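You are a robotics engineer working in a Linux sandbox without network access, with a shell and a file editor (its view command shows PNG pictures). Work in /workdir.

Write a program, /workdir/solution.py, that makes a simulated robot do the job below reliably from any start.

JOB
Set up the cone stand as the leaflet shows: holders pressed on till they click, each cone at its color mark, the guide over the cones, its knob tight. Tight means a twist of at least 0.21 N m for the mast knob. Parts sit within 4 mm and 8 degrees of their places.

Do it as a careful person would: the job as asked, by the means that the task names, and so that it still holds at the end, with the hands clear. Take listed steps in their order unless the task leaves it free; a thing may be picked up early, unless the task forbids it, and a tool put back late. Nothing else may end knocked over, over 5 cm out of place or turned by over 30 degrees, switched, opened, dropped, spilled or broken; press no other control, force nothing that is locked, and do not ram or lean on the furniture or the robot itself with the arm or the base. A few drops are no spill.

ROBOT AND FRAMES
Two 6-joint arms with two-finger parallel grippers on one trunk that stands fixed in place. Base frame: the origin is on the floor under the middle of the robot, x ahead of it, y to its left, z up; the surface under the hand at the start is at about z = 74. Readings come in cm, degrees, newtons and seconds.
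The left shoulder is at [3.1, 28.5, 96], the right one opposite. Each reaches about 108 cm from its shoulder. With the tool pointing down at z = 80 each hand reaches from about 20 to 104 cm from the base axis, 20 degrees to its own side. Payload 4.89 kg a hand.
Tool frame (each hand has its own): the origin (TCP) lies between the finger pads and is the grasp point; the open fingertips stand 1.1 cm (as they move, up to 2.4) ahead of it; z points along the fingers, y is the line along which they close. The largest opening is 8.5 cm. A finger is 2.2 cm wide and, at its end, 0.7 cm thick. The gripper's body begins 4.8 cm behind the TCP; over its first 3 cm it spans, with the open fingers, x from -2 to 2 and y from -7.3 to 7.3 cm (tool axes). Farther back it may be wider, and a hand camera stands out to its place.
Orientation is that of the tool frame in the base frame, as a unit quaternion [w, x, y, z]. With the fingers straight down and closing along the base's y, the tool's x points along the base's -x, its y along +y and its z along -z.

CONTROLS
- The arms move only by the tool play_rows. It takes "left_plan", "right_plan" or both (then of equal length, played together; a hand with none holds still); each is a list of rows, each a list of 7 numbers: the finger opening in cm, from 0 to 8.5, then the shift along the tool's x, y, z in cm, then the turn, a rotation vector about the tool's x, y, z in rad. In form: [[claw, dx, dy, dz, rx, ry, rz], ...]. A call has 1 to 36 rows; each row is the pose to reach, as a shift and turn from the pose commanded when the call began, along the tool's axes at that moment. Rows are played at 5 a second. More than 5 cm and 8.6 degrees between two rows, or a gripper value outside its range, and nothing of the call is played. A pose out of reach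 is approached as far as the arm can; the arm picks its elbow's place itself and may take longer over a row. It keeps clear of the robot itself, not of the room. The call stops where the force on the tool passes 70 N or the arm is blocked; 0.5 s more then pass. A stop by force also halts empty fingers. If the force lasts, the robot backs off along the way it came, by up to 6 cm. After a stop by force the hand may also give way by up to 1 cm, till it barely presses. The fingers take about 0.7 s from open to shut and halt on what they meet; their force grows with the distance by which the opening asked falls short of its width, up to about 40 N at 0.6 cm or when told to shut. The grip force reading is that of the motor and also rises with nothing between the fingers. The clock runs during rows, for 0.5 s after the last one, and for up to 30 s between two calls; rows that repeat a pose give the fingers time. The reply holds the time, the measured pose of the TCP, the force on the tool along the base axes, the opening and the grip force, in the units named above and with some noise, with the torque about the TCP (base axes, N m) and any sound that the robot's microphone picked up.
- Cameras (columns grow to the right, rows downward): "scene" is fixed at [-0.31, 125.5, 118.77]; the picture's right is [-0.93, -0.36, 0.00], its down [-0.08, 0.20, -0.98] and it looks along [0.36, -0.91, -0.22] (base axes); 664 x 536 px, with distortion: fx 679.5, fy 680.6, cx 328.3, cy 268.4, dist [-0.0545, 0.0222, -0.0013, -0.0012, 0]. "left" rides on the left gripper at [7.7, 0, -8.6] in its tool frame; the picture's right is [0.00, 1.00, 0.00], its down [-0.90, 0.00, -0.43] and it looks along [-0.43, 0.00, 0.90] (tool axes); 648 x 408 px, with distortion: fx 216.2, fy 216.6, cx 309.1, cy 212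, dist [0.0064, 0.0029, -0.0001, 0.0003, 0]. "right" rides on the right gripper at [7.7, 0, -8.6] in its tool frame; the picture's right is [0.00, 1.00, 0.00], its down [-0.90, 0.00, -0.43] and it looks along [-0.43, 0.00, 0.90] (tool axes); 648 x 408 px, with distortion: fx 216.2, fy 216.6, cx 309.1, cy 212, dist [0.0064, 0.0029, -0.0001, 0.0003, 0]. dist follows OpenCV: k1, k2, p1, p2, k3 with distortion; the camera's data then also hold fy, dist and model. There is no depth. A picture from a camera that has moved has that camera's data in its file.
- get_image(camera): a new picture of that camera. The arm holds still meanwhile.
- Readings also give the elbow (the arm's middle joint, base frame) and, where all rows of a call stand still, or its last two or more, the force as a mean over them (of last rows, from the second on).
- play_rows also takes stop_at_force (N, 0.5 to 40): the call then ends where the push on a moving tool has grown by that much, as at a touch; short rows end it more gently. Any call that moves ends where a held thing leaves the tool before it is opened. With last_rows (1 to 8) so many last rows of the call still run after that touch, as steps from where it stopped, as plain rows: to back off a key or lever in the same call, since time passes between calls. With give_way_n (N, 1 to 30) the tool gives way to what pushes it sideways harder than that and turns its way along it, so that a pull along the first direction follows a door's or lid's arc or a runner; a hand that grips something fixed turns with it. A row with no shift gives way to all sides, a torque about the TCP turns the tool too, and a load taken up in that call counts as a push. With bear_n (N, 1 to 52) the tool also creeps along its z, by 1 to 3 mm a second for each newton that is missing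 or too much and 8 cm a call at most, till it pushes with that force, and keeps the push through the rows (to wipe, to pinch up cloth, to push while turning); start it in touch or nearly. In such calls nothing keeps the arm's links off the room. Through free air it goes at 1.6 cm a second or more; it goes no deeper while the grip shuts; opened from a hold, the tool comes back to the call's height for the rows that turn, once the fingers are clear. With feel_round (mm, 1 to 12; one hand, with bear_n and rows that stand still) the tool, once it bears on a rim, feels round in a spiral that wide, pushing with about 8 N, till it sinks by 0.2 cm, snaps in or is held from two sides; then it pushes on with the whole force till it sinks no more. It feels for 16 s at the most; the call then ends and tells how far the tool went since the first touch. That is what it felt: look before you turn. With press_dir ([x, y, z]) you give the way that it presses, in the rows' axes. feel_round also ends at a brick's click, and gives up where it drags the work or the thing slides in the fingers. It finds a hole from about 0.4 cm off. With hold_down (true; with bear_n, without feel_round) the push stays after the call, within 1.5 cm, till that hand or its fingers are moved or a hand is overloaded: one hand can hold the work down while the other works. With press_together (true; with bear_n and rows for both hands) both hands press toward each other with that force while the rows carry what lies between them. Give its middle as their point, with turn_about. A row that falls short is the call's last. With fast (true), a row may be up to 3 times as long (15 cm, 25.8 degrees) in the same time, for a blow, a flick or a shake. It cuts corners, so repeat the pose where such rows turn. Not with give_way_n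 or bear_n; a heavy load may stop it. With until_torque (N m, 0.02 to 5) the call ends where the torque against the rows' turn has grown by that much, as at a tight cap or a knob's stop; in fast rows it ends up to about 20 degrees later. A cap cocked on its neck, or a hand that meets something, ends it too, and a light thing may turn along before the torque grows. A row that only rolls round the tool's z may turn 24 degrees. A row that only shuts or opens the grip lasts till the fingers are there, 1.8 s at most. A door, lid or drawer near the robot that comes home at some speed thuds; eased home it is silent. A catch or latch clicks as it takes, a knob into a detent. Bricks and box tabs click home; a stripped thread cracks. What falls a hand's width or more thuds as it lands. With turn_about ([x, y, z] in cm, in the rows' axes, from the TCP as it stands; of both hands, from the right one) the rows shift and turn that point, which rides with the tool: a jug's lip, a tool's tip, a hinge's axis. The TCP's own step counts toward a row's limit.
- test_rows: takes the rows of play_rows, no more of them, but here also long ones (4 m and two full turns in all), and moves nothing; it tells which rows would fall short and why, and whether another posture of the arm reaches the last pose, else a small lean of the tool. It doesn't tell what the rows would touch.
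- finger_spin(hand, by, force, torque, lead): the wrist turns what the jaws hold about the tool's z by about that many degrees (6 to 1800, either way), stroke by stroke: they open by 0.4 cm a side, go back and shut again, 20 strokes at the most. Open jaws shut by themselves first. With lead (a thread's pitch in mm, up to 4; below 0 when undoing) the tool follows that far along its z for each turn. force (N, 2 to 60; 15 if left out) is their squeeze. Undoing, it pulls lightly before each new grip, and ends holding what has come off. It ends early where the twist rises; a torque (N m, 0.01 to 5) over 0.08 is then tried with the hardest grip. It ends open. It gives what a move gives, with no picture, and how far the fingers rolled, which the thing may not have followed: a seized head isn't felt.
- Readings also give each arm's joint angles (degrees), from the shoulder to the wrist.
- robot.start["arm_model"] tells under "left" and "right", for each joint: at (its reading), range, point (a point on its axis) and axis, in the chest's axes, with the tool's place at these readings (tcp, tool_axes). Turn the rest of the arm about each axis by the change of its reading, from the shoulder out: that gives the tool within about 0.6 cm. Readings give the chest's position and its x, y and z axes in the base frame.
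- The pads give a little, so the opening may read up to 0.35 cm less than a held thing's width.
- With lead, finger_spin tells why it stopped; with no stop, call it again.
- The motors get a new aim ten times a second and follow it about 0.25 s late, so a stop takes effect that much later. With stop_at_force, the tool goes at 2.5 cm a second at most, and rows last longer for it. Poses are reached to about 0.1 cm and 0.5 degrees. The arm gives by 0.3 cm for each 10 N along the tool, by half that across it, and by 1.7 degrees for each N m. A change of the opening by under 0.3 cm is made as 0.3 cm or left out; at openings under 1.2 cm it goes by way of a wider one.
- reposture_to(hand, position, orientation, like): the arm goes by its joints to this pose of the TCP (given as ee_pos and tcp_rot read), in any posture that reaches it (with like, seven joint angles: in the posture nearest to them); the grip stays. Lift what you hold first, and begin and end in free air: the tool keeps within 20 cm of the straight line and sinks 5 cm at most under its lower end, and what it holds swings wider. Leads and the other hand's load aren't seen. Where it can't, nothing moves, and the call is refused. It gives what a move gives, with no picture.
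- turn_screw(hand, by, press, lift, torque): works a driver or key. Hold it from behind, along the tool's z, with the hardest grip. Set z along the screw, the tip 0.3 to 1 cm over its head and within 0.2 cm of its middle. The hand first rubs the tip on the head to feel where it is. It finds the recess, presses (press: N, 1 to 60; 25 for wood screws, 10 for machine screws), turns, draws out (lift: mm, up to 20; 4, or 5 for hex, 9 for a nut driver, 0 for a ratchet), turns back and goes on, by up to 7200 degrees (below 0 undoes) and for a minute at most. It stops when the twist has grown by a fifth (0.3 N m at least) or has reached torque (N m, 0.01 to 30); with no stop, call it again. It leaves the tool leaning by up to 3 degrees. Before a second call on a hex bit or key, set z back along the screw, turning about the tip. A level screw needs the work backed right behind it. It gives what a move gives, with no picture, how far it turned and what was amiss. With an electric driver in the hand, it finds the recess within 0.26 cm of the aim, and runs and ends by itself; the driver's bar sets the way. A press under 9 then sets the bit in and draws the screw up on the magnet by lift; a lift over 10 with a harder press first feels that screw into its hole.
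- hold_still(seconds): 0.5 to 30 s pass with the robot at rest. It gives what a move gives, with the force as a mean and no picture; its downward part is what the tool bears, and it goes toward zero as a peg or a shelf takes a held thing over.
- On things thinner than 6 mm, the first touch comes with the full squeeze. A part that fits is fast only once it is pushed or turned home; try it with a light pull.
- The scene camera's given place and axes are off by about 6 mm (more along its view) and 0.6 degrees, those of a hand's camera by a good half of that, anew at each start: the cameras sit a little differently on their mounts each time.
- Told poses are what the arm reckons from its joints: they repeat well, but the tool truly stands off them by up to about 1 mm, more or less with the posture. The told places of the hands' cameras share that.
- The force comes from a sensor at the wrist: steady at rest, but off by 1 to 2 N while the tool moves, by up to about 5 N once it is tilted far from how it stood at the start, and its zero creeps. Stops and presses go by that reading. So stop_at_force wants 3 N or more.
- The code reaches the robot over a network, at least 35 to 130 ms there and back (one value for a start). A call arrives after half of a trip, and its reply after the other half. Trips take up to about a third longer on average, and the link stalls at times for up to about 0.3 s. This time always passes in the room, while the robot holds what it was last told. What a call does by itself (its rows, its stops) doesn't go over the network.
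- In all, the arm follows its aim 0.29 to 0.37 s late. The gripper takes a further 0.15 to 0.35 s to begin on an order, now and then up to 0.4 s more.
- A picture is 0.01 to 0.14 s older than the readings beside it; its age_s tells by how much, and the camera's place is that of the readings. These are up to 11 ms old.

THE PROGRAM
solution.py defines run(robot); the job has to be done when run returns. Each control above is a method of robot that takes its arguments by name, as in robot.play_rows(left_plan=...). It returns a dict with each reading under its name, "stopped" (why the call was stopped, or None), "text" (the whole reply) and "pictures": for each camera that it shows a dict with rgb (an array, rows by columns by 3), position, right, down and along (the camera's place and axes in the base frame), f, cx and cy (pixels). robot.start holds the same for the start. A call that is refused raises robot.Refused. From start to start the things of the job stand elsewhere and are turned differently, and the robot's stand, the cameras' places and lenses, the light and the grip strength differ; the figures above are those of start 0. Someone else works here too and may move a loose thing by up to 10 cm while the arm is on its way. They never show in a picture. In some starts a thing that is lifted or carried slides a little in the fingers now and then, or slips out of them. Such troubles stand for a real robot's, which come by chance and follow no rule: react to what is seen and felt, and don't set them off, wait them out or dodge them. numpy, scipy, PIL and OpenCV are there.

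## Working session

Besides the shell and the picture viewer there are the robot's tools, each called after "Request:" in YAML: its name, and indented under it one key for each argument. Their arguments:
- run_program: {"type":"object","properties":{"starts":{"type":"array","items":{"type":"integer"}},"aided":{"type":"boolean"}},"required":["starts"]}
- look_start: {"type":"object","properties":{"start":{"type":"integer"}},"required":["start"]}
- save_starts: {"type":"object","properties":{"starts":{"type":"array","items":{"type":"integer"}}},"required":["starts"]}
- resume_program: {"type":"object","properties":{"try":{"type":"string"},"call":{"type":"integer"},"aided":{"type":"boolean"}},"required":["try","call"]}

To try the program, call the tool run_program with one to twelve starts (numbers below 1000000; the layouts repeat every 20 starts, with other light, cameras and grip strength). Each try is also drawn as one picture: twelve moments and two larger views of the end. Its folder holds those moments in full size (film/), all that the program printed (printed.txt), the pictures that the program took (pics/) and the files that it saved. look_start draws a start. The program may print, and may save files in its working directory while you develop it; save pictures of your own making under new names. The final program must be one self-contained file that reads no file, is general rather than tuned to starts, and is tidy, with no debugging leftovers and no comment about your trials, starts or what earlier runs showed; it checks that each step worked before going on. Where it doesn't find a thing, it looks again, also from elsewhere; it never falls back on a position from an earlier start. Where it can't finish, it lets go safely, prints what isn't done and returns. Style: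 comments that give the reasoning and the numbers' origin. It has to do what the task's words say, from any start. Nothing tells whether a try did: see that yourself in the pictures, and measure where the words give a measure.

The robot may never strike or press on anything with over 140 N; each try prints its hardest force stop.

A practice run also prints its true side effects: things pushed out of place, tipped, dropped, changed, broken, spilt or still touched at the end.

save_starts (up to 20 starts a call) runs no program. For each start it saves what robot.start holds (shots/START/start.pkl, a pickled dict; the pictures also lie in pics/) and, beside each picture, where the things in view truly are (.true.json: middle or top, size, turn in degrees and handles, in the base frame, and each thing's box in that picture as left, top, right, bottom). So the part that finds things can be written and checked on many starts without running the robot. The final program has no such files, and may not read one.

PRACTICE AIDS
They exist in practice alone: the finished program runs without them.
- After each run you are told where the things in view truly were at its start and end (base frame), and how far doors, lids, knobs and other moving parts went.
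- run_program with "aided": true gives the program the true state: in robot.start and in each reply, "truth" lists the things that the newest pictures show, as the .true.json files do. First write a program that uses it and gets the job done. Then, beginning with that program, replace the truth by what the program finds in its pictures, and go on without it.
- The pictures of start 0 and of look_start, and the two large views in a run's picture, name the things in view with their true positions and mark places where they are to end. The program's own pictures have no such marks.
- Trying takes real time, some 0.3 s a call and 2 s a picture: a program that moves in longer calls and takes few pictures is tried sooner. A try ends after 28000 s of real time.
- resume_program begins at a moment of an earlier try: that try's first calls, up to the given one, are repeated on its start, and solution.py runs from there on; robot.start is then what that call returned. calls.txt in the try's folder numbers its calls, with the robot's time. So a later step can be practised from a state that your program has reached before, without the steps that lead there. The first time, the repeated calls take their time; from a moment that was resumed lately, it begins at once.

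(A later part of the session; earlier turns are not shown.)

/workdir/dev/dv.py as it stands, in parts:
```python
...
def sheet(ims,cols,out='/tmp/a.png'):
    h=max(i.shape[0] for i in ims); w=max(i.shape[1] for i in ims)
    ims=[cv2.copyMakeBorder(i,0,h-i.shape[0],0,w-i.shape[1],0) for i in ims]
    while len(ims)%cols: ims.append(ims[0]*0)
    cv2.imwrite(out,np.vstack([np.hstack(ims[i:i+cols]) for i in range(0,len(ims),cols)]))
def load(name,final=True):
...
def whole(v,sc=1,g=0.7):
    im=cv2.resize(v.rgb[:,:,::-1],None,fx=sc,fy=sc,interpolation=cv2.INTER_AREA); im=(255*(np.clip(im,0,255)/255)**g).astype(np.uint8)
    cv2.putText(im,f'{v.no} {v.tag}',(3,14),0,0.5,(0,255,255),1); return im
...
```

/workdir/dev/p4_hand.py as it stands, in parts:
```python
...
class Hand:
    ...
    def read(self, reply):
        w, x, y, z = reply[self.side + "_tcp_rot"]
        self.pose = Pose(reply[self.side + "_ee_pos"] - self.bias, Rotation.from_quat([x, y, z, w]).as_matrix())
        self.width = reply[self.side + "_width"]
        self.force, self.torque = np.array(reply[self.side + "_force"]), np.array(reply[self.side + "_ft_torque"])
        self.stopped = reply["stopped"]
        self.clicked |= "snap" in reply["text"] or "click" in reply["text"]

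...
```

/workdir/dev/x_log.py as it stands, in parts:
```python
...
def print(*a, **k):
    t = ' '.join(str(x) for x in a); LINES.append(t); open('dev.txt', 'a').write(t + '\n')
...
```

```bash
cd /workdir/dev; sed -n 420,720p p6_job.py
```

```text
# Offsets to try in turn when a part misses its mouth: the fits forgive about 1 mm.
PECKS = [np.zeros(3)] + [turn(Z, a) @ X * r for r, n in ((0.13, 6), (0.26, 12), (0.39, 18)) for a in np.arange(n) * 360 / n]
ATTEMPTS = 10   # for each part


class Job(Workplace):
    def seat_pose(self, part, target, seat):
        """Where the part is to go: in line with the mouth of its target, which may lean in its play."""
        mouth = target.pose @ (seat + Z * part.kind.mouth)
        up = unit(mouth - self.scene.one(BASE).pose @ (SOCKET_X, 0, PLATE_TOP)) if part.kind is KNOB else Z
        return Pose(mouth - up * part.kind.mouth, swing(Z, up) @ turn(Z, target.pose.yaw))

    def measure(self, part, views):
        """Measures a part of the stand anew, after all that it rests on; returns the agreement, None if it is hidden."""
        scene, shape = self.scene, part.kind.shape
        if part.carrier:
            self.measure(part.carrier, views)
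            play = 0.05 if part.kind is HOLDER else 1.5
            belief = Belief(part.carrier.pose @ part.seat, (0.1, 0.1, 0.03, play, play, 3))
        else:
            belief = Belief(part.pose, (0.5, 0.5, 0.02, 0.05, 0.05, 2))
        screens = [(other.kind.shape, other.pose) for other in scene.known() if other is not part]
        if not scene.shows(part, views):
            return None
        starts = [part.pose]
        if part.kind is GUIDE:   # its long bar swings further in its play than a fit reaches
            ways = [Pose(R=belief.pose.R @ turn(Z, a)) for a in range(-10, 11, 2)]
            starts.append(next(search(shape, ways, belief.pose.p, (1, 1), views, screens)))
        poses = [fit(shape, belief, views, screens, (9, *REACHES), start) for start in starts]
        score, pose = best((agreement(shape, pose, views, screens), pose) for pose in poses)
        print("   measure", part.kind.name, round(score, 2), "moved", pose.p - part.pose.p, "top", pose @ (0, 0, part.kind.top), "yaw", round(pose.yaw, 1), "tilt", round(pose.tilt, 1), views[-1].no)  # DEV
        if score < FAINT or pose.tilt > 6:
            return 0
        if part.kind is not HOLDER:   # the base tells a holder's place better than the holder does
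            part.put(pose, part.carrier)
        return score

    def in_place(self, hand, part):
        """Whether the part is seen on its seat: from where the hand is, else from the sides."""
        above = part.pose @ (0, 0, part.kind.top + 9)
        for shifts in ((), ((0, 6, 0), (0, -6, 0)), ((5, 0, 4), (-5, 0, 4))):
            views = [self.look_from(hand, above + shift) for shift in shifts] or [hand.look()]
            if (self.measure(part, views) or 0) > (FAIR if shifts else GOOD):
                if part.kind is MAST and not self.scene.check_ends(part, views):
                    raise Trouble("it is upside down")
                return True
        return False

    def join(self, hand, part, target, seat):
        """Brings the held part into the mouth of its target; returns the force that the wrist read in free air."""
        kind = part.kind
        _, grip = self.best_turn(hand, part, self.seat_pose(part, target, seat), part.local.inv(), hand.width, True)
        if grip is None:
            raise Trouble("its place is out of reach")
        like = grip @ part.local

        def over(height, side=(0, 0, 0)):
            pose = self.seat_pose(part, target, seat)
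            return (pose @ like @ part.local.inv()).shifted(pose.up * height + side)

        for tries, offset in enumerate(PECKS):
            if tries % 4 == 0:
                # What is held hides the wobbly top of the mast, so that is seen from both sides first.
                views = []
                for side in (-4, 4, 0) if target.kind in (MAST, ROD, GUIDE) else (0,):
                    tool = over(kind.clear + 1.5, side * over(0).R[:, 1])
                    if not side or hand.reaches(tool, stretch=0.99) and min(self.scene.clearance(hand, [tool], hand.width, part, part.local)) > 1:
                        self.travel(hand, tool)
                        views.append(hand.look())
                self.check_grip(hand, part, views[-1])
                if self.measure(target.carrier if kind is CONE else target, views) == 0:
                    self.scene.one(BASE).lose()
                    raise Trouble("the stand isn't where it was")
            hand.move(over(kind.clear + 0.3, offset), 2)
            free = hand.force
            hand.feel(over(kind.mouth - 1, offset).p - hand.pose.p, 15 if kind is HOLDER else 5)
            sunk = over(kind.mouth).p[2] - hand.pose.p[2]
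            print("   peck", tries, "sunk", round(sunk, 2), "off", (hand.pose.p - over(kind.mouth - sunk).p)[:2], hand.force, hand.stopped and "stop")  # DEV
            if not hand.holds():
                raise Trouble("it has left the fingers")
            if sunk > 0.3:
                return free
            hand.move(hand.pose.shifted(Z * (kind.clear + 0.3 - kind.mouth + sunk)), 1)
        raise Trouble("it doesn't go in")

    def press_home(self, hand, part, seat, free):
        """Pushes the part down to its seat (a pose); a holder has to click as well."""
        kind = part.kind
        hand.clicked = False
        hand.feel(-Z * (part.pose.p[2] - seat.p[2] - 0.3), kind.push)
        for force in (kind.push, kind.push, 1.2 * kind.push + 2, 1.4 * kind.push + 4):
            hand.press(-Z, force, 1.4 + max(part.pose.p[2] - seat.p[2], 0))
            left = part.pose.p[2] - seat.p[2]
            print("   press", force, "left", part.pose.p - seat.p, hand.force, hand.clicked)  # DEV
            if left < -1.5:
                raise Trouble("it went past its seat")
            if hand.clicked if kind is HOLDER else left < 0.25 and hand.force[2] - free[2] > force / 2:
                return
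        if left < kind.mouth - 1:   # it is let go where it sticks, as pulling it would lift what it sticks on
            part.lose()
        raise (Impasse if kind is HOLDER and part.lost else Trouble)(f"the {kind.name} doesn't go home")

    def tighten(self, hand, knob, guide):
        """Screws the knob down in strokes about its own axis, in small steps once the twist rises."""
        seat = self.seat_pose(knob, guide, HUB_TOP * Z)
        axis = Pose(knob.pose.p, seat.R)
        grip = axis.inv() @ hand.pose

        def tool(a):
            return axis @ Pose(R=turn(Z, a)) @ grip

        def swung():
            return (axis.inv() @ hand.pose @ grip.inv()).yaw

        def swing_to(goal, step=8.0, **options):
            """From the height it has, the tool sinks by 0.2 a turn, twice the pitch: that keeps a light push on the thread."""
            start, height = swung(), (hand.pose.p - tool(0).p) @ axis.up if hand.opening == 0 else 0
            arc = np.linspace(start, goal, int(np.ceil(abs(goal - start) / step)) + 1)[1:]
            lead = 0.2 / 360 if hand.opening == 0 else 0
            hand.play([tool(a).shifted(axis.up * (height + lead * (a - start))) for a in (*arc, goal)], **options)
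            return start - swung()

        def twist():
            return (hand.torque + np.cross(hand.pose.p - axis.p, hand.force) / 100) @ axis.up

        def free(half):
            tools = [tool(a) for a in np.linspace(-half, half, 9)]
            return hand.reaches(*tools) and self.scene.clearance(hand, tools, KNOB.width + 1, knob)[0] > 1

        half = next((half for half in (80, 60) if free(half)), 45)
        # For the later grips the fingertips stay 0.7 over the hub: lower, they would rub on its corners.
        heights = [0.7 - KNOB.tips, 0.95 - KNOB.tips]
        zero, turned, wary, firm, anew = twist(), 0, 0, 0, False
        # The thread runs with 0.03 N m for 6.3 turns; then the twist grows by 0.012 N m a degree.
        # The aim is 0.33; a weak grip may slip on the flutes before, so 20 degrees at over 0.26 do as well.
        for _ in range(10 * 180 // half + 80):
            if anew or swung() < 4 - half:
                hand.jaws(KNOB.width + 1)
                axis = axis.shifted(axis.up * ((seat.p - axis.p) @ axis.up + heights[0]))
                swing_to(half, 20, fast=True)
                zero, anew = twist(), False
                hand.jaws(0)
                if abs(hand.width - KNOB.width) > 0.5:
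                    knob.lose()
                    raise Trouble("it has come off the rod")
            turned += swing_to(swung() - 4) if wary else swing_to(-half, until_torque=0.1)
            wary = 8 if hand.stopped or twist() - zero > 0.1 else max(wary - 1, 0)
            firm += twist() - zero > 0.26
            print("   turn", round(swung()), round(twist() - zero, 3), hand.width, hand.force, wary, bool(hand.stopped), round(turned), "tip", round((seat.inv() @ hand.pose @ (0, 0, fingertip(hand.width)))[2], 2))  # DEV
            if twist() - zero > 0.33 or firm == 5:
                if turned > 6.1 * 360 or len(heights) == 1:
                    break
                heights, firm, anew = heights[1:], 0, True   # too early: a higher grip tells whether it was the hub
        else:
            knob.lose()
            raise Impasse("the knob doesn't get tight")
        # The twist has dragged the guide to the end of its play; the knob, being tight, takes it back.
        swing_to(swung() + 6, 2)
        for _ in range(5):
            seen = self.measure(guide, [hand.look()])
            askew = wrap(guide.pose.yaw - self.scene.one(BASE).pose.yaw) if seen else -3 * (twist() - zero > -0.02)
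            print("   askew", askew, twist() - zero)  # DEV
            if abs(askew) < 1.5 or twist() - zero < -0.1:
                break
            swing_to(swung() - np.clip(askew, -5, 5), 2)

    def mount(self, part, target, seat):
        """Takes a loose part to its seat, a point in the target's frame, and looks whether it stays there."""
        print("MOUNT", part.kind.name, part.pose.p)  # DEV
        hand = self.fetch(part, self.seat_pose(part, target, seat))
        free = self.join(hand, part, target, seat)
        if part.kind is KNOB:
            self.tighten(hand, part, target)
        else:
            self.press_home(hand, part, self.seat_pose(part, target, seat), free)
        hand.relax(free)
        part.seat = Pose(seat)   # whichever way round a square part went in, it looks the same
        part.put(target.pose @ part.seat, target)
        self.let_go(hand, part)
        if not self.in_place(hand, part) and part.kind not in (HOLDER, KNOB):   # these two were felt to be fast
            part.lose()
            raise Trouble("it isn't seen in its place")

    def look_on_seat(self, part, target, seat):
        """A part that was lost close over its seat may have dropped onto it, or be stuck on its way there."""
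        scene, kind, pose = self.scene, part.kind, self.seat_pose(part, target, seat)
        _, _, views = self.look_round(pose.p)
        guesses = (pose.shifted(Z * height) for height in np.arange(0, kind.mouth + 1))
        score, seen = best(scene.refine(kind, guess, views) for guess in guesses)
        print("   on seat", round(score, 2), seen.p - pose.p)  # DEV
        if score > GOOD:
            part.put(seen)
            home = scene.check_ends(part, views) and np.linalg.norm(seen.p - pose.p) < 0.35 and kind not in (HOLDER, KNOB)
            part.put(part.pose, target if home else None)
        if not part.mounted:
            part.seat = None

    def missing(self):
        """Looks over the stand; returns the parts that should sit loosely on it and aren't seen there."""
        scene, base = self.scene, self.scene.one(BASE)
        hand, parts = self.nearest_hand(base.middle), [part for kind in (CONE, MAST, ROD, GUIDE) for part in scene.all(kind) if part.mounted]
        if not parts:
            return []
        for _ in range(2):
            if base.lost:
                self.restock(base.middle, [BASE])
            views = [self.look_from(hand, base.pose @ (-8, y, STAND_TOP + 3)) for y in (14, -14)]
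            if (self.measure(base, views) or 0) > FAIR:
                return [part for part in parts if (self.measure(part, views) or 0) < GOOD and not self.in_place(hand, part)]
            base.lose()
        raise Trouble("the stand isn't where it was")

    def recover(self, part, target, seat):
        """After trouble with a part: frees the hands and finds out where everything is now."""
        self.free_hands()
        if part.lost and flat(part.pose.p - self.seat_pose(part, target, seat).p) < 7:
            part.seat = Pose(seat)
        for other in self.missing():
            other.lose()
        if part.lost and part.seat and target in self.scene.known():
            self.look_on_seat(part, target, seat)
        base = self.scene.one(BASE)
        self.restock((base if base.lost else part).middle)

    def todo(self):
        """(kind, target, seat in the target's frame) for those of the leaflet's steps that aren't done, in its order."""
        scene = self.scene
        base, mast, rod, guide = map(scene.one, (BASE, MAST, ROD, GUIDE))
        holders = sorted((part for part in scene.all(HOLDER) if part.mounted), key=lambda part: -part.seat.p[1])
        steps = [(HOLDER, base, (0, y, PLATE_TOP)) for y in PIN_Y]
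        steps += [(CONE, holder, (0, 0, FLANGE_TOP)) for holder in holders]
        steps += [(MAST, base, (SOCKET_X, 0, PLATE_TOP)), (ROD, mast, (0, 0, MAST_TOP - MAST_BORE)),
                  (GUIDE, rod, (0, 0, COLLAR_TOP)), (KNOB, guide, (0, 0, HUB_TOP))]
        done = [(part.kind, part.carrier, tuple(part.seat.p)) for part in scene.parts if part.mounted]
        return [step for step in steps if step not in done]

    def choose(self, kind):
        """The loose part for the next step: the nearest, or the cone that the best pairing of colours gives its mark."""
        parts = self.scene.loose(kind)
        if kind is not CONE:
            return min(parts, key=lambda part: flat(part.middle - self.scene.one(BASE).middle))
        marks = [self.marks[PIN_Y.index(holder.seat.p[1])] for kind, holder, _ in self.todo() if kind is CONE]

        def misfit(order):
            d = np.array([cone.colour - colour for cone, colour in zip(order, marks)])
            light = d.mean(1)   # orange and brown differ mostly in lightness, which the lamps shift for all alike
            return np.sum((d - light[:, None]) ** 2) + 0.3 * np.sum((light - light.mean()) ** 2)
        print("   colours", np.round(sorted(misfit(o) for o in itertools.permutations(parts))[:2], 3))  # DEV
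        return min(itertools.permutations(parts), key=misfit)[0]

    def assemble(self):
        """Does the first step that isn't done, till none is left."""
        step, troubles = None, []
        while self.todo():
            try:
                if step:
                    self.recover(*step)
                kind, target, seat = self.todo()[0]
                step = self.choose(kind), target, np.array(seat, float)
                self.mount(*step)
                step = None
            except Trouble as trouble:
                part = step[0]
                print(f"Trouble with the {part.kind.name}: {trouble}.")
                troubles.append(part)
                if troubles.count(part) == ATTEMPTS:
                    raise Impasse(f"the {part.kind.name} couldn't be fitted") from trouble

    def retire(self):
        """Lets go of everything and takes the hands away; straight up, where no way to their corners is known."""
        if self.scene:
            with suppress(Trouble):
                self.free_hands()
            for hand in self.hands:
                try:
                    self.park(hand)
                except Trouble:
                    hand.feel(12 * Z, 10)


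def run(robot):
    job, unseen = Job(robot), []
    try:
        job.survey()
        job.assemble()
        unseen = job.missing()
    except (Trouble, Impasse) as trouble:
        print(f"Stopping: {trouble}.")
    left = [part for part in job.scene.parts[1:] if part in unseen or not part.mounted] if job.scene else None
    job.retire()
    if left == []:
        print("The stand is set up.")
    else:
        print("Not in place:", ", ".join(part.kind.name for part in left) if left else "everything")
```

```bash
cd /workdir; ls runs/038_start43 runs/038_start43/film; sed -n 1,30p runs/038_start43/dev.txt | cut -c1-220; sed -n 115,170p runs/038_start43/dev.txt | cut -c1-200; cat dev/x_log.py; cat dev/dv.py
```

```text
runs/038_start43:
calls.txt
dev.txt
film
film.png
log.pkl
pics
printed.txt
snap_120.pkl
snap_147.pkl
snap_175.pkl
snap_202.pkl
snap_228.pkl
snap_254.pkl
snap_278.pkl
snap_302.pkl
snap_329.pkl
snap_360.pkl
snap_392.pkl
snap_516.pkl
snap_68.pkl
snap_75.pkl
snap_93.pkl
solution.py

runs/038_start43/film:
00_0s.png
01_28s.png
02_66s.png
03_92s.png
04_150s.png
05_214s.png
06_266s.png
07_367s.png
08_456s.png
09_565s.png
10_781s.png
11_859s.png
   stock base 0 0.52 [66.567 -2.981 74.874] 0 0 [0.52 0.38 0.38] 2
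   truth base off [-1.2 -0.6 -0. ] tilt 0 at [67.8, -2.4, 78.7]
   stock guide 1 0.59 [55.961 -3.016 75.88 ] 0 0 [0.59 0.36 0.35 0.34] 2
   ends guide 0.16 2
   truth guide off [ 3.7 -0.5 -0. ] tilt 0 at [52.3, -2.5, 77.0]
   take_stock ['base', 'guide'] True 3 s
   left [ 0.411 -0.312 -0.95 ] [-0.139  0.196 -0.068] [array([66.032, -2.433, 74.839]), array([55.189, -2.512, 75.886])] [0.74 0.8  0.86 0.79 0.83 0.69 0.69 0.86 0.71 0.79]
   stock base 0 0.75 [65.9   -2.133 74.821] 0 0 [0.75 0.46 0.46] 11
   truth base off [-1.9  0.3 -0.1] tilt 0 at [67.8, -2.4, 78.7]
   stock guide 0 0.73 [55.122 -2.194 75.827] 0 0 [0.73 0.41 0.5  0.37] 11
   ends guide 0.04 11
   truth guide off [ 2.8  0.3 -0.1] tilt 0 at [52.3, -2.5, 77.0]
   take_stock ['base', 'guide'] True 3 s
   right [-0.27   0.185 -0.317] [-0.04  -0.185 -0.128] [array([65.992, -2.487, 74.995]), array([55.152, -2.566, 76.005])] [0.79 0.84 0.88 0.85 0.9  0.78 0.83 0.94 0.83 0.8 ]
   leaflet 0.83 (array([24.049,  2.359, -0.869]), -7)
   stock cone 0 0.85 [65.168 37.721 74.846] 0 0 [0.85 0.83 0.83 0.63 0.82 0.37 0.35] 10
   truth cone off [-0.  -0.1 -0.1] tilt 0 at [65.2, 37.8, 80.6]
   stock cone 0 0.83 [48.357 20.821 74.84 ] 0 0 [0.85 0.83 0.83 0.63 0.82 0.37 0.35] 10
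   truth cone off [ 0.1 -0.1 -0.1] tilt 0 at [48.3, 20.9, 80.6]
   stock cone 0 0.83 [53.594 34.074 74.836] 0 0 [0.85 0.83 0.83 0.63 0.82 0.37 0.35] 10
   truth cone off [-0.1 -0.  -0.1] tilt 0 at [53.7, 34.1, 80.6]
   stock cone 0 0.63 [66.079 22.56  74.839] 0 0 [0.85 0.83 0.83 0.63 0.82 0.37 0.35] 10
   truth cone off [-0.  -0.  -0.1] tilt 0 at [66.1, 22.6, 80.6]
   stock mast 0 0.77 [ 71.954 -24.379  74.842] 0 0 [0.4  0.42 0.4  0.36 0.36 0.77 0.35 0.34 0.51] 19
   ends True 1.57 0.2 17
   ends True 1.79 0.27 18
   truth mast off [ 0.   0.  -0.1] tilt 0 at [71.9, -24.4, 81.9]
   stock rod 0 0.74 [ 71.919 -32.354  74.839] 0 0 [0.35 0.37 0.38 0.36 0.36 0.74 0.36] 19
   truth rod off [-0.1  0.  -0.1] tilt 0 at [72.0, -32.4, 82.7]
   stock holder 0 0.87 [ 59.706 -27.252  74.855] 0 0 [0.87 0.84 0.8  0.7  0.33] 19
   grip holder [0.74 0.71 0.41 0.3  0.13] pad [ 0.01  -0.    -0.003] foot [ 0.011 -0.01  -0.003] rot [0.242 0.031 0.006] w 3.11 48
   measure base 0.82 moved [0.014 0.011 0.002] top [66.078 -2.394 82.458] yaw 0.5 tilt 0.1 48
   peck 0 sunk 0.96 off [-0.046 -0.014] [-2.8  2.2  1.4] None
   HEARD 196 heard: snap
   press 28 left [ 0.075  0.015 -0.151] [-6.   2.  26.2] True
   measure base 0.8 moved [ 0.028  0.012 -0.   ] top [66.107 -2.382 82.458] yaw 0.5 tilt 0.1 49
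   measure holder 0.82 moved [-0.011 -0.014 -0.013] top [ 66.189 -13.648  80.967] yaw 0.5 tilt 0.1 49
   colours [0.465 0.482]
SNAP mount cone call 202 cpu 110
MOUNT cone [53.594 34.074 74.836]
   track cone 0.88 [53.677 34.066 74.838] 0.5 0.0 50
   plan 0.01 False
   pick cone left heading 0 lean 0 tool tilt 0
   track cone 0.88 [53.66  34.107 74.844] 0.5 0.0 50
   track cone 0.88 [53.663 34.116 74.847] 0.5 0.0 52
   grip cone [0.74 0.66 0.43 0.39 0.35] pad [-0.014  0.024  0.002] foot [-0.018 -0.018  0.002] rot [ 0.275 -0.027 -0.027] w 4.38 54
   measure base 0.79 moved [-0.006 -0.068 -0.006] top [66.102 -2.45  82.452] yaw 0.4 tilt 0.1 54
   peck 0 sunk 0.97 off [-0.026 -0.01 ] [ 0.1 -0.1 -0.5] None
   press 8 left [ 0.028 -0.038  0.005] [-1.8  0.7  8.5] False
   measure base 0.75 moved [ 0.007  0.034 -0.008] top [66.109 -2.418 82.444] yaw 0.5 tilt 0.1 55
   measure cone 0.83 moved [-0.024 -0.084  0.014] top [66.038  8.755 88.337] yaw 0.5 tilt 0.3 55
   colours [0.313 1.106]
SNAP mount cone call 228 cpu 111
MOUNT cone [48.357 20.821 74.84 ]
   track cone 0.88 [48.372 20.836 74.836] 0.4 0.0 56
   plan 0.23 False
   pick cone left heading 0 lean 0 tool tilt 0
   track cone 0.84 [48.346 20.891 74.844] 0.4 0.0 56
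   track cone 0.86 [48.351 20.902 74.841] 0.4 0.0 58
   grip cone [0.71 0.66 0.42 0.39 0.35] pad [-0.012  0.022  0.002] foot [-0.015 -0.013  0.002] rot [ 0.228 -0.019  0.013] w 4.3 60
   measure base 0.76 moved [ 0.001 -0.04  -0.004] top [66.11  -2.459 82.44 ] yaw 0.5 tilt 0.1 60
   peck 0 sunk 1.03 off [-0.002 -0.012] [ 0.   0.1 -0.4] None
   press 8 left [ 0.111  0.008 -0.015] [-1.4  1.6  7.9] False
   measure base 0.74 moved [-0.039 -0.001 -0.012] top [66.072 -2.459 82.428] yaw 0.5 tilt 0.1 61
   measure cone 0.83 moved [0.007 0.004 0.013] top [66.095  1.293 88.334] yaw 0.5 tilt 0.2 61
   colours [0.25  2.659]
SNAP mount cone call 254 cpu 113
MOUNT cone [66.079 22.56  74.839]
   track cone 0.67 [66.121 22.565 74.838] 0.4 0.0 62
   plan 0.38 False
   pick cone left heading 0 lean 0 tool tilt 0
   track cone 0.76 [66.144 22.591 74.849] 0.4 0.0 62
   track cone 0.86 [66.162 22.586 74.858] 0.4 0.0 64
   grip cone [0.76 0.67 0.43 0.33 0.24] pad [-0.003  0.021  0.004] foot [-0.005  0.008  0.004] rot [ 0.083 -0.013 -0.059] w 4.27 66
   measure base 0.73 moved [-0.011  0.019 -0.014] top [66.061 -2.441 82.414] yaw 0.4 tilt 0.1 66
   peck 0 sunk 1.02 off [ 0.047 -0.   ] [ 0.1  0.5 -0.8] None
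   press 8 left [0.02  0.033 0.014] [-1.8  1.3  7.3] False
   measure base 0.72 moved [ 0.027  0.006 -0.008] top [66.089 -2.436 82.406] yaw 0.4 tilt 0.1 67
   measure cone 0.83 moved [-0.027  0.046  0.017] top [66.115 -6.164 88.33 ] yaw 0.4 tilt 0.2 67
   colours [0.001]
SNAP mount cone call 278 cpu 116
MOUNT cone [65.168 37.721 74.846]
   track cone 0.9 [65.266 37.741 74.846] 0.4 0.0 68
   plan 0.56 False
   pick cone left heading 0 lean 0 tool tilt 0
   track cone 0.9 [65.26  37.77  74.843] 0.4 0.0 68
# ---- DEV
import pickle, sys, time, traceback
np.set_printoptions(precision=3, suppress=True, linewidth=170)
LOG, JOB, LINES, TRUTH = [], [], [], [None]
_print = print
def print(*a, **k):
    t = ' '.join(str(x) for x in a); LINES.append(t); open('dev.txt', 'a').write(t + '\n')
def _pp(p): return None if p is None else (p.p, p.R)
_look = Hand.look
def _logged(self):
    v = _look(self)
    f = sys._getframe(1); tag = f.f_code.co_name + '<' + f.f_back.f_code.co_name
    LOG.append(dict(tag=tag, side=self.side, tool=_pp(self.pose), width=self.width, bias=self.bias, eye=_pp(self.eye), mount=_pp(self.mount),
                    parts=[(p.kind.name, p.pose.p, p.pose.R, p.carrier is self) for p in (JOB[0].scene.known() if JOB and JOB[0].scene else [])]))
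    v.no = len(LOG) - 1; LOG[-1]['truth'] = TRUTH[0]
    return v
Hand.look = _logged
_init = Workplace.__init__
def _init2(self, robot):
    _init(self, robot); JOB.append(self)
Workplace.__init__ = _init2
class Counted:
    def __init__(s, r, n=0): s.r, s.n, s.start = r, n, r.start; s.Refused = r.Refused
    def __getattr__(s, k):
        f = getattr(s.r, k)
        def g(**kw):
            s.n += 1
            r = f(**kw)
            if 'truth' in r: TRUTH[:] = [r['truth']]
            if 'heard' in r['text']: print('   HEARD', s.n, r['text'][r['text'].index('heard'):][:90].split('\n')[0])
            return r
        return g
def snapshot(job, tag):
    sc = job.scene
    own = lambda c: None if c is None else ('hand', job.hands.index(c)) if isinstance(c, Hand) else ('part', sc.parts.index(c))
    st = dict(hands=[{k: _pp(v) if isinstance(v, Pose) else v for k, v in h.__dict__.items() if k not in ('robot', 'picture')} for h in job.hands],
              board=_pp(sc.board), marks=job.marks, blocks={k.name: (None, None, _pp(p)) for k, (s, p) in sc.blocks.items()}, leaflet=sc.room[-1][0] is LEAFLET and _pp(sc.room[-1][1]),
              parts=[dict(kind=p.kind.name, carrier=own(p.carrier), local=_pp(p.local), colour=p.colour, lost=p.lost, trust=p.trust, seat=_pp(p.seat), home=_pp(p.home)) for p in sc.parts])
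    n = job.hands[0].robot.n
    print('SNAP', tag, 'call', n, 'cpu', round(time.process_time()))
    pickle.dump(st, open(f'snap_{n}.pkl', 'wb'))
def restore(robot, path):
    st = pickle.load(open(path, 'rb')); job = Job.__new__(Job); job.hands = []; JOB.append(job)
    for d in st['hands']:
        h = Hand.__new__(Hand); h.robot = robot; h.clicked = False; h.gripped = d['width']; h.__dict__.update(d); h.picture = pickle.load(open('/workdir/shots/0/start.pkl', 'rb'))['pictures'][h.side]
        for k in ('mount', 'eye', 'pose'): setattr(h, k, Pose(*d[k]))
        job.hands.append(h)
    sc = job.scene = Scene(Pose(*st['board'])); job.marks = st['marks']; job.failed = []; sc.parts = []
    kinds = {k.name: k for k in KIT}
    for d in st['parts']:
        p = Part(kinds[d['kind']]); p.local = Pose(*d['local']); p.colour = d['colour']; p.lost = d.get('lost', False); p.trust = d.get('trust', 0.15)
        for k in ('seat', 'home'): setattr(p, k, d.get(k) and Pose(*d[k]))
        sc.parts.append(p)
    for d, p in zip(st['parts'], sc.parts):
        if d['carrier']: p.carrier = (job.hands if d['carrier'][0] == 'hand' else sc.parts)[d['carrier'][1]]
    for k, (_, _, p) in st['blocks'].items(): sc.blocks[kinds[k]] = (kinds[k].blocks, Pose(*p))
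    if st.get('leaflet'): sc.room[-1] = (LEAFLET, Pose(*st['leaflet']))
    return job
for _cls, _name in ((Job, 'mount'), (Workplace, 'free_hands')):
    def _wrap(f, name):
        def g(self, *a, **k):
            if self.scene: snapshot(self, name + ' ' + ' '.join(x.kind.name for x in a[:1]))
            return f(self, *a, **k)
        return g
    setattr(_cls, _name, _wrap(getattr(_cls, _name), _name))
def SUMMARY():
    key = [l[:400 if "CRASH" in l else 90].replace('Trouble with the ', '') for l in LINES if not l.startswith(('  ', 'SNAP', 'MOUNT'))]
    key = [k + (f' x{n}' if n > 1 else '') for k, n in ((k, len(list(g))) for k, g in itertools.groupby(key))]
    return 'pecks ' + ''.join(l.split()[1] + ' ' for l in LINES if l.startswith('   peck')) + '\n' + ' | '.join(key[-18:]) + f' cpu {time.process_time():.0f}'
def devrun(f):
    try: f()
    except Exception: print('CRASH ' + ' | '.join(l.strip() for l in traceback.format_exc().split('\n')[-8:] if '^' not in l)); open('crash.txt', 'w').write(traceback.format_exc())
    finally:
        _print(SUMMARY()); pickle.dump(LOG, open('log.pkl', 'wb'))
_run = run
def run(robot): devrun(lambda: _run(Counted(robot)))
def rest_of(job):
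    job.assemble(); print('missing', [p.kind.name for p in job.missing()]); job.retire(); print('DONE')
_ts = Scene.take_stock
def _take_stock(self, kinds, regions, *a, **k):
    t = time.process_time(); lost = [p.kind.name for p in self.parts if p.lost and p.kind in kinds]
    r = _ts(self, kinds, regions, *a, **k)
    if lost: print('   take_stock', lost[:3], r, round(time.process_time() - t), 's')
    for p in self.parts:
        if p.lost and p.kind in kinds and len(kinds) > 2: print('   unfound', p.kind.name, [(th['centre'], th['tilt']) for th in _true(p)])
    if time.process_time() > 1300: raise Impasse('DEV cpu limit')
    return r
Scene.take_stock = _take_stock

_NM = dict(base='cone stand base', guide='thread guide', cone='thread cone', mast='lower mast', rod='mast rod', holder='cone holder', knob='mast knob')
def _true(part):
    seen = {}
    for e in LOG[-4:]:
        t = e.get('truth') or []
        for th in (t['things'] if isinstance(t, dict) else t):
            if th['name'] == _NM[part.kind.name]: seen[tuple(np.round(th['centre']))] = th
    return sorted(seen.values(), key=lambda th: np.linalg.norm(th['centre'] - part.middle))
_place0 = Scene.place
def _place(self, part, pose, views):
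    _place0(self, part, pose, views)
    for th in _true(part)[:1]: print('   truth', part.kind.name, 'off', np.round(part.middle - th['centre'], 1), 'tilt', th['tilt'], 'at', th['centre'])
Scene.place = _place
# dev helpers
import pickle,sys,os,glob,json,time
HERE=os.path.dirname(os.path.abspath(__file__))
for f in ('p1_geom.py','p2_models.py','p3_vision.py','p4_hand.py','p5_scene.py','p6_job.py'): exec(open(os.path.join(HERE,f)).read())
np.set_printoptions(precision=3,suppress=True,linewidth=170)
View.no=-1
KINDS={k.name:k for k in KIT}
def overlay(view,items,sc=3,crop=None,screens=(),g=0.7,label=''):
    im=cv2.resize(view.rgb[:,:,::-1],None,fx=sc,fy=sc,interpolation=cv2.INTER_CUBIC); im=(255*(np.clip(im,0,255)/255)**g).astype(np.uint8)
    allp=[]
    for shape,pose in items:
        e,n,o,w=view.match(shape,pose,2,[s for s in screens if s[1] is not pose])
        if not len(e): continue
        uv=(view.project(e[:,:3])+0.5)*sc-0.5; allp.append(uv)
        for p,oo,ww in zip(uv,o,w):
            c=(0,255,0) if ww>0.3 and abs(oo)<0.8 else (0,200,255) if ww>0.3 else (0,0,255)
            cv2.circle(im,(int(p[0]*16),int(p[1]*16)),14,c,-1,cv2.LINE_AA,4)
    if crop:
        c=np.vstack(allp) if allp else np.array([[300*sc,200*sc]]); c=(c.max(0)+c.min(0))/2
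        im=cv2.getRectSubPix(im,crop,(float(int(c[0])),float(int(c[1]))))
    cv2.putText(im,label,(3,14),0,0.5,(0,255,255),1)
    return im
def sheet(ims,cols,out='/tmp/a.png'):
    h=max(i.shape[0] for i in ims); w=max(i.shape[1] for i in ims)
    ims=[cv2.copyMakeBorder(i,0,h-i.shape[0],0,w-i.shape[1],0) for i in ims]
    while len(ims)%cols: ims.append(ims[0]*0)
    cv2.imwrite(out,np.vstack([np.hstack(ims[i:i+cols]) for i in range(0,len(ims),cols)]))
def load(name,final=True):
    d=os.path.join(HERE,'../runs',name); log=pickle.load(open(d+'/log.pkl','rb'))
    files=[f for f in sorted(glob.glob(d+'/pics/*.json'),key=lambda f:int(os.path.basename(f).split('_')[0])) if not os.path.basename(f).startswith('000') and 'true' not in f and 'scene' not in f]
    metas=[(f,np.array(json.load(open(f))['position'])) for f in files]; files=[]; k=0
    for e in log:
        want=(Pose(*e['tool'])@Pose(*e['eye'])).p+e['bias']
        while np.linalg.norm(metas[k][1]-want)>0.25: k+=1
        files.append(metas[k][0]); k+=1
    last={e['side']:e for e in log}; out=[]
    for i,(f,e) in enumerate(zip(files,log)):
        pic=json.load(open(f)); pic['rgb']=cv2.imread(f[:-5]+'.png')[:,:,::-1]
        c=last[e['side']] if final else e
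        tool=Pose(*e['tool']).shifted(e['bias']-c['bias']); told=tool@Pose(*e['eye']) if 'eye' in e else camera_pose(pic).shifted(-c['bias'])
        v=View(pic,told,Pose(*c['mount']),(gripper_shape(e['width']),tool)); v.tag=e['tag']; v.side=e['side']; v.tool=tool; v.width=e['width']; v.no=i; v.age=pic.get('age_s')
        v.parts=[(n,Pose(p,R),h) for n,p,R,h in e['parts']]; out.append(v)
    return out
def cut(v,point,half=40,sc=3,g=0.7,label=''):
    u=v.project(np.array(point,float)); im=cv2.getRectSubPix(v.rgb[:,:,::-1].copy(),(2*half,2*half),(float(u[0]),float(u[1])))
    im=cv2.resize(im,None,fx=sc,fy=sc,interpolation=cv2.INTER_CUBIC); im=(255*(np.clip(im,0,255)/255)**g).astype(np.uint8)
    cv2.putText(im,label or f'{v.no}',(3,14),0,0.5,(0,255,255),1); return im
def whole(v,sc=1,g=0.7):
    im=cv2.resize(v.rgb[:,:,::-1],None,fx=sc,fy=sc,interpolation=cv2.INTER_AREA); im=(255*(np.clip(im,0,255)/255)**g).astype(np.uint8)
    cv2.putText(im,f'{v.no} {v.tag}',(3,14),0,0.5,(0,255,255),1); return im
def scene_of(path):
    st=pickle.load(open(os.path.join(HERE,'../runs',path),'rb'))
    sc=Scene(Pose(*st['board'])); sc.parts=[]
    for d in st['parts']:
        p=Part(KINDS[d['kind']]); p.local=Pose(*d['local']); p.colour=d['colour']; p.lost=d.get('lost',False)
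        for k in ('seat','home'): setattr(p,k,d.get(k) and Pose(*d[k]))
        sc.parts.append(p)
    for d,p in zip(st['parts'],sc.parts):
        if d['carrier'] and d['carrier'][0]=='part': p.carrier=sc.parts[d['carrier'][1]]
        elif d['carrier']: p.local=Pose(*st['hands'][d['carrier'][1]]['pose'])@p.local; p.lost=True
    for k,(_,_,p) in st['blocks'].items(): sc.blocks[KINDS[k]]=(KINDS[k].blocks,Pose(*p))
    if st.get('leaflet'): sc.room[-1]=(LEAFLET,Pose(*st['leaflet']))
    return sc
```

```bash
cd /workdir/dev; cat > /tmp/c1.py <<'E'
exec(open('/workdir/dev/dv.py').read().replace("os.path.dirname(os.path.abspath(__file__))","'/workdir/dev'"))
vs=load('038_start43')
for v in vs[:12]: print(v.no,v.tag,v.side)
st=pickle.load(open('/workdir/runs/038_start43/snap_202.pkl','rb'))
print('marks',np.exp(np.array(st['marks']))-5)
for d in st['parts']:
    if d['kind']=='cone': print(d['local'][0],np.exp(d['colour'])-5)
sheet([whole(vs[i],g=1) for i in (3,7,8,9,10,len(vs)-1)],2)
E
python3 /tmp/c1.py; grep -h "colours" /workdir/runs/03[678]*/dev.txt | awk 'NR%4==1' | head -40
```

```text
0 survey<run left
1 survey<run right
2 look_from<calibrate_camera left
3 look_from<calibrate_camera left
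4 look_from<calibrate_camera left
5 look_from<calibrate_camera left
6 look_from<calibrate_camera left
7 look_from<calibrate_camera left
8 look_from<look_over left
9 look_from<look_over left
10 look_from<look_over left
11 look_from<calibrate_camera right
marks [[243.205 182.943 106.143]
 [147.641 103.184 164.143]
 [ 51.075 148.812 142.719]
 [139.578  89.687  54.01 ]]
[66.079 22.56  74.839] [61.48  97.289 90.375]
[53.594 34.074 74.836] [106.715  90.438  74.812]
[48.357 20.821 74.84 ] [83.098 70.125 90.538]
[65.168 37.721 74.846] [149.666 100.172  60.039]
   colours [0.657 0.922]
   colours [0.498 0.561]
   colours [0.621 0.781]
   colours [0.579 0.827]
   colours [0.648 0.917]
   colours [0.161]
   colours [0.268]
   colours [0.137]
   colours [0.071]
   colours [0.223]
   colours [0.192]
   colours [0.18]
   colours [0.366 1.651]
   colours [0.247 1.734]
   colours [0.385 1.744]
   colours [0.315 1.662]
   colours [0.25  2.659]
   colours [0.311 1.554]
   colours [0.325 1.668]
   colours [0.33  1.856]
   colours [0.36  1.974]
   colours [0.648 0.868]
   colours [0.648 0.868]
   colours [0.681 0.915]
   colours [0.61  0.812]
   colours [0.513 0.841]
```

View /tmp/a.png

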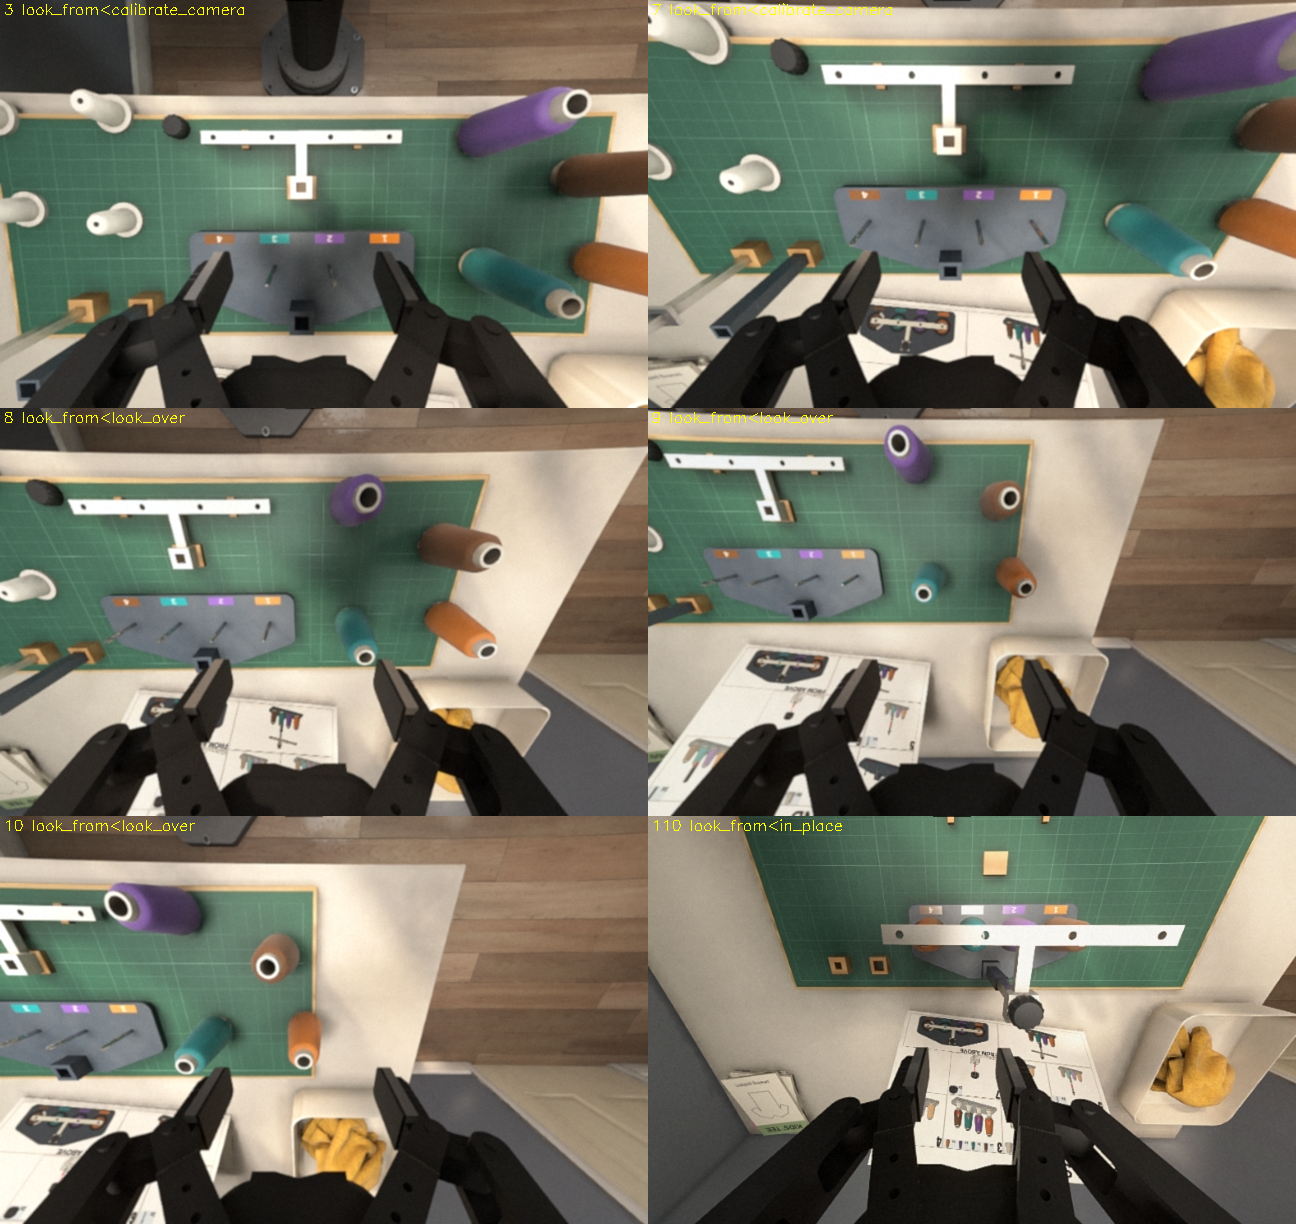

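```bash
cd /workdir/dev; sed -n 1,120p p3_vision.py; grep -n "def cone_shape" -A16 p2_models.py; python3 - <<'E'
import pickle
log=pickle.load(open('/workdir/runs/038_start43/log.pkl','rb'))
t=log[9]['truth']; t=t['things'] if isinstance(t,dict) else t
for th in t:
    if 'cone' in th['name'] and 'thread' in th['name']: print(th)
E
ls /workdir/runs | wc -l
```

```text
# ---------------------------------------------------------------- measuring in pictures

DIRECTIONS = 16   # into which edges are sorted for the search
REACHES = (6, 4, 3, 2, 1.5, 1.5)   # px across an edge that the rounds of a fit look for it
ENOUGH = 25       # edge points that must show to tell whether a part is there


def camera_pose(picture):
    axes = np.stack([picture["right"], picture["down"], picture["along"]], 1)
    return Pose(picture["position"], Rotation.from_matrix(axes).as_matrix())


class View:
    """One picture, with the camera's place corrected by the calibrated error of its mount."""

    def __init__(self, picture, told, mount, hand):
        self.told, self.camera = told, told @ mount
        self.focal = np.array([picture["f"], picture.get("fy", picture["f"])])
        self.centre = np.array([picture["cx"], picture["cy"]])
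        self.dist = picture.get("dist", np.zeros(5))
        self.rgb = np.asarray(picture["rgb"], np.float32)
        self.hand = hand   # (shape, pose) of the gripper, which is always in the picture

    def project(self, points):
        q = self.camera.inv() @ points
        depth = np.maximum(q[..., 2], 0.1)
        x, y = np.clip(q[..., 0] / depth, -3, 3), np.clip(q[..., 1] / depth, -3, 3)
        k1, k2, p1, p2, k3 = self.dist
        r = x * x + y * y
        radial = 1 + r * (k1 + r * (k2 + r * k3))
        bent = [x * radial + 2 * p1 * x * y + p2 * (r + 2 * x * x), y * radial + p1 * (r + 2 * y * y) + 2 * p2 * x * y]
        return np.stack(bent, -1) * self.focal + self.centre

    def pixels(self, points):
        uv = np.clip(np.round(self.project(points)), 0, np.array(self.rgb.shape[1::-1]) - 1).astype(int)
        return uv[..., 1], uv[..., 0]

    def rays(self, uv):
        """The directions (base axes) in which the pixels look."""
        lens = np.array([(self.focal[0], 0, self.centre[0]), (0, self.focal[1], self.centre[1]), (0, 0, 1)])
        xy = cv2.undistortPoints(np.reshape(uv, (-1, 1, 2)).astype(float), lens, np.array(self.dist))[:, 0]
        return unit(np.c_[xy, np.ones(len(xy))]) @ self.camera.R.T

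    def sight(self, screens=()):
        """For each pixel how far (up to 200) it sees before the hand or a screen is in the way; 0 at the border."""
        rows, columns = self.rgb.shape[:2]
        uv = np.mgrid[1.5:columns:4, 1.5:rows:4].T
        rays = 200 * self.rays(uv)
        shares = [shape.entry(pose.inv() @ self.camera.p, rays @ pose.R) for shape, pose in (self.hand, *screens)]
        return np.pad(np.kron(np.min(shares, 0).reshape(uv.shape[:2]), np.full((4, 4), 200))[4:rows - 4, 4:columns - 4], 4)

    @cached_property
    def beyond_hand(self):
        return self.sight() > 100

    def shows(self, points, screens=()):
        """Which points lie in the picture and aren't hidden by the hand or by the (shape, pose) screens."""
        uv = self.project(points)
        seen = (points - self.camera.p) @ self.camera.R[:, 2] > 2
        seen &= ((uv > 4) & (uv < np.array(self.rgb.shape[1::-1]) - 5)).all(1)
        for shape, pose in (self.hand, *screens):
            back = pose.inv()
            seen[seen] = ~shape.hides(back @ self.camera.p, back @ points[seen])
        return seen

    def sample(self, uv, image=None):
        uv = np.asarray(uv, np.float32)
        return cv2.remap(self.rgb if image is None else image, uv[..., 0], uv[..., 1], cv2.INTER_LINEAR,
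                         borderMode=cv2.BORDER_REPLICATE)

    def edges(self, shape, pose):
        """The edges (base frame) that the shape turns to the camera."""
        eye = pose.inv() @ self.camera.p
        edges = (shape.off_foot if pose.tilt > 40 else shape).edges_from(eye)
        return moved_edges(edges[~shape.hides(eye, edges[:, :3])], pose)

    def trace(self, edges):
        """The edges' places, directions and outward normals in the picture."""
        uv, ahead, outside = self.project(edges[:, :3] + 0.01 * np.array([0 * edges[:, :3], edges[:, 3:6], edges[:, 6:9]]))
        along = unit(ahead - uv)
        normal = along[:, ::-1] * (1, -1)
        return uv, along, normal * np.where(((outside - uv) * normal).sum(1) < 0, -1, 1)[:, None]

    def match(self, shape, pose, reach, screens=()):
        """Looks across each visible edge of the shape, up to reach pixels, for its edge in the picture.

        Returns the edges, their normals in the picture, how far off the edge was found, and a weight
        from 0 (none found) to 1 (a clear one).
        """
        edges = self.edges(shape, pose)
        edges = edges[self.shows(edges[:, :3], screens)]
        uv, along, normal = self.trace(edges)
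        if not len(edges):
            return edges, normal, np.zeros(0), np.zeros(0)
        steps = np.arange(-np.ceil(reach) - 2, np.ceil(reach) + 2.1, 0.5)
        across = uv[:, None] + steps[:, None] * normal[:, None]
        profile = np.mean([self.sample(across + k * along[:, None]) for k in (-1, 0, 1)], 0)
        slope = 2 * gaussian_filter1d(profile, 1.2, axis=1, order=1, mode="nearest")
        polarity = edges[:, 9:10]
        strength = np.where(polarity == EITHER, np.sqrt((slope ** 2).mean(2)), -polarity * slope.mean(2))
        # Contrast counts against the brightness nearby, so that an edge in shadow is as good as one in the light.
        contrast = strength / (gaussian_filter1d(profile.mean(2), 3, axis=1, mode="nearest") + 30)
        clarity = np.clip((contrast - 0.012) / 0.05, 0, 1)
        peak = (strength >= np.roll(strength, 1, 1)) & (strength > np.roll(strength, -1, 1)) & (np.abs(steps) <= reach)
        merit = peak * clarity * np.sqrt(np.maximum(contrast, 0)) * np.exp(-(steps / reach) ** 2)
        row, best = np.arange(len(uv)), np.clip(merit.argmax(1), 1, len(steps) - 2)
        a, b, c = (strength[row, best + k] for k in (-1, 0, 1))
        offset = steps[best] + 0.5 * np.clip(0.5 * (a - c) / np.minimum(a - 2 * b + c, -1e-6), -1, 1)
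        return edges, normal, offset, clarity[row, best] * (merit[row, best] > 0)

    @cached_property
    def edge_maps(self):
        """How clear an edge lies within 2 px of each pixel (0 to 255), by [polarity matters, its normal's direction]."""
        smooth = cv2.GaussianBlur(self.rgb, (0, 0), 0.8)
        du, dv = cv2.Sobel(smooth, -1, 1, 0, scale=1 / 8), cv2.Sobel(smooth, -1, 0, 1, scale=1 / 8)
        level = cv2.GaussianBlur(smooth.mean(2), (0, 0), 1.5) + 30
        steepest = np.sqrt((du ** 2 + dv ** 2).mean(2))
        maps = np.zeros((2, DIRECTIONS, *level.shape), np.uint8)
        for k in range(DIRECTIONS):
            a = 2 * np.pi * k / DIRECTIONS
211:def cone_shape():
212-    s = Shape(0.3)
213-    s.barrel(2.25, 0, 2.2, 1.1, None)
214-    s.barrel(2.9, 1.1, 2.05, 9.8)
215-    s.barrel(1.25, 9.8, 1.15, CONE_TOP, None)
216-    s.circle(2.82, 1.25)
217-    s.circle(1.16, CONE_TOP)
218-    s.circle(0.81, CONE_TOP, DARK)
219-    s.circle(1.28, 10.5)
220-    return s
221-
222-
223-def mast_shape():
224-    s = Shape(0.3)
225-    s.prism(square(1.78), 0, MAST_TOP, foot=EITHER, uprights=EITHER)
226-    s.outline(square(1.22), MAST_TOP, DARK)
227-    return s
{'name': 'thread cone', 'centre': [65.2, 37.8, 80.6], 'size': [5.7, 5.4, 11.4], 'yaw': -118.0, 'tilt': 0, 'foot_top_z': [74.9, 86.3]}
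{'name': 'thread cone', 'centre': [48.3, 20.9, 80.6], 'size': [5.7, 5.4, 11.4], 'yaw': -25.0, 'tilt': 0, 'foot_top_z': [74.9, 86.3]}
{'name': 'thread cone', 'centre': [66.1, 22.6, 80.6], 'size': [5.7, 5.4, 11.4], 'yaw': -7.0, 'tilt': 0, 'foot_top_z': [74.9, 86.3]}
{'name': 'thread cone', 'centre': [53.7, 34.1, 80.6], 'size': [5.7, 5.4, 11.4], 'yaw': 58.0, 'tilt': 0, 'foot_top_z': [74.9, 86.3]}
101
```

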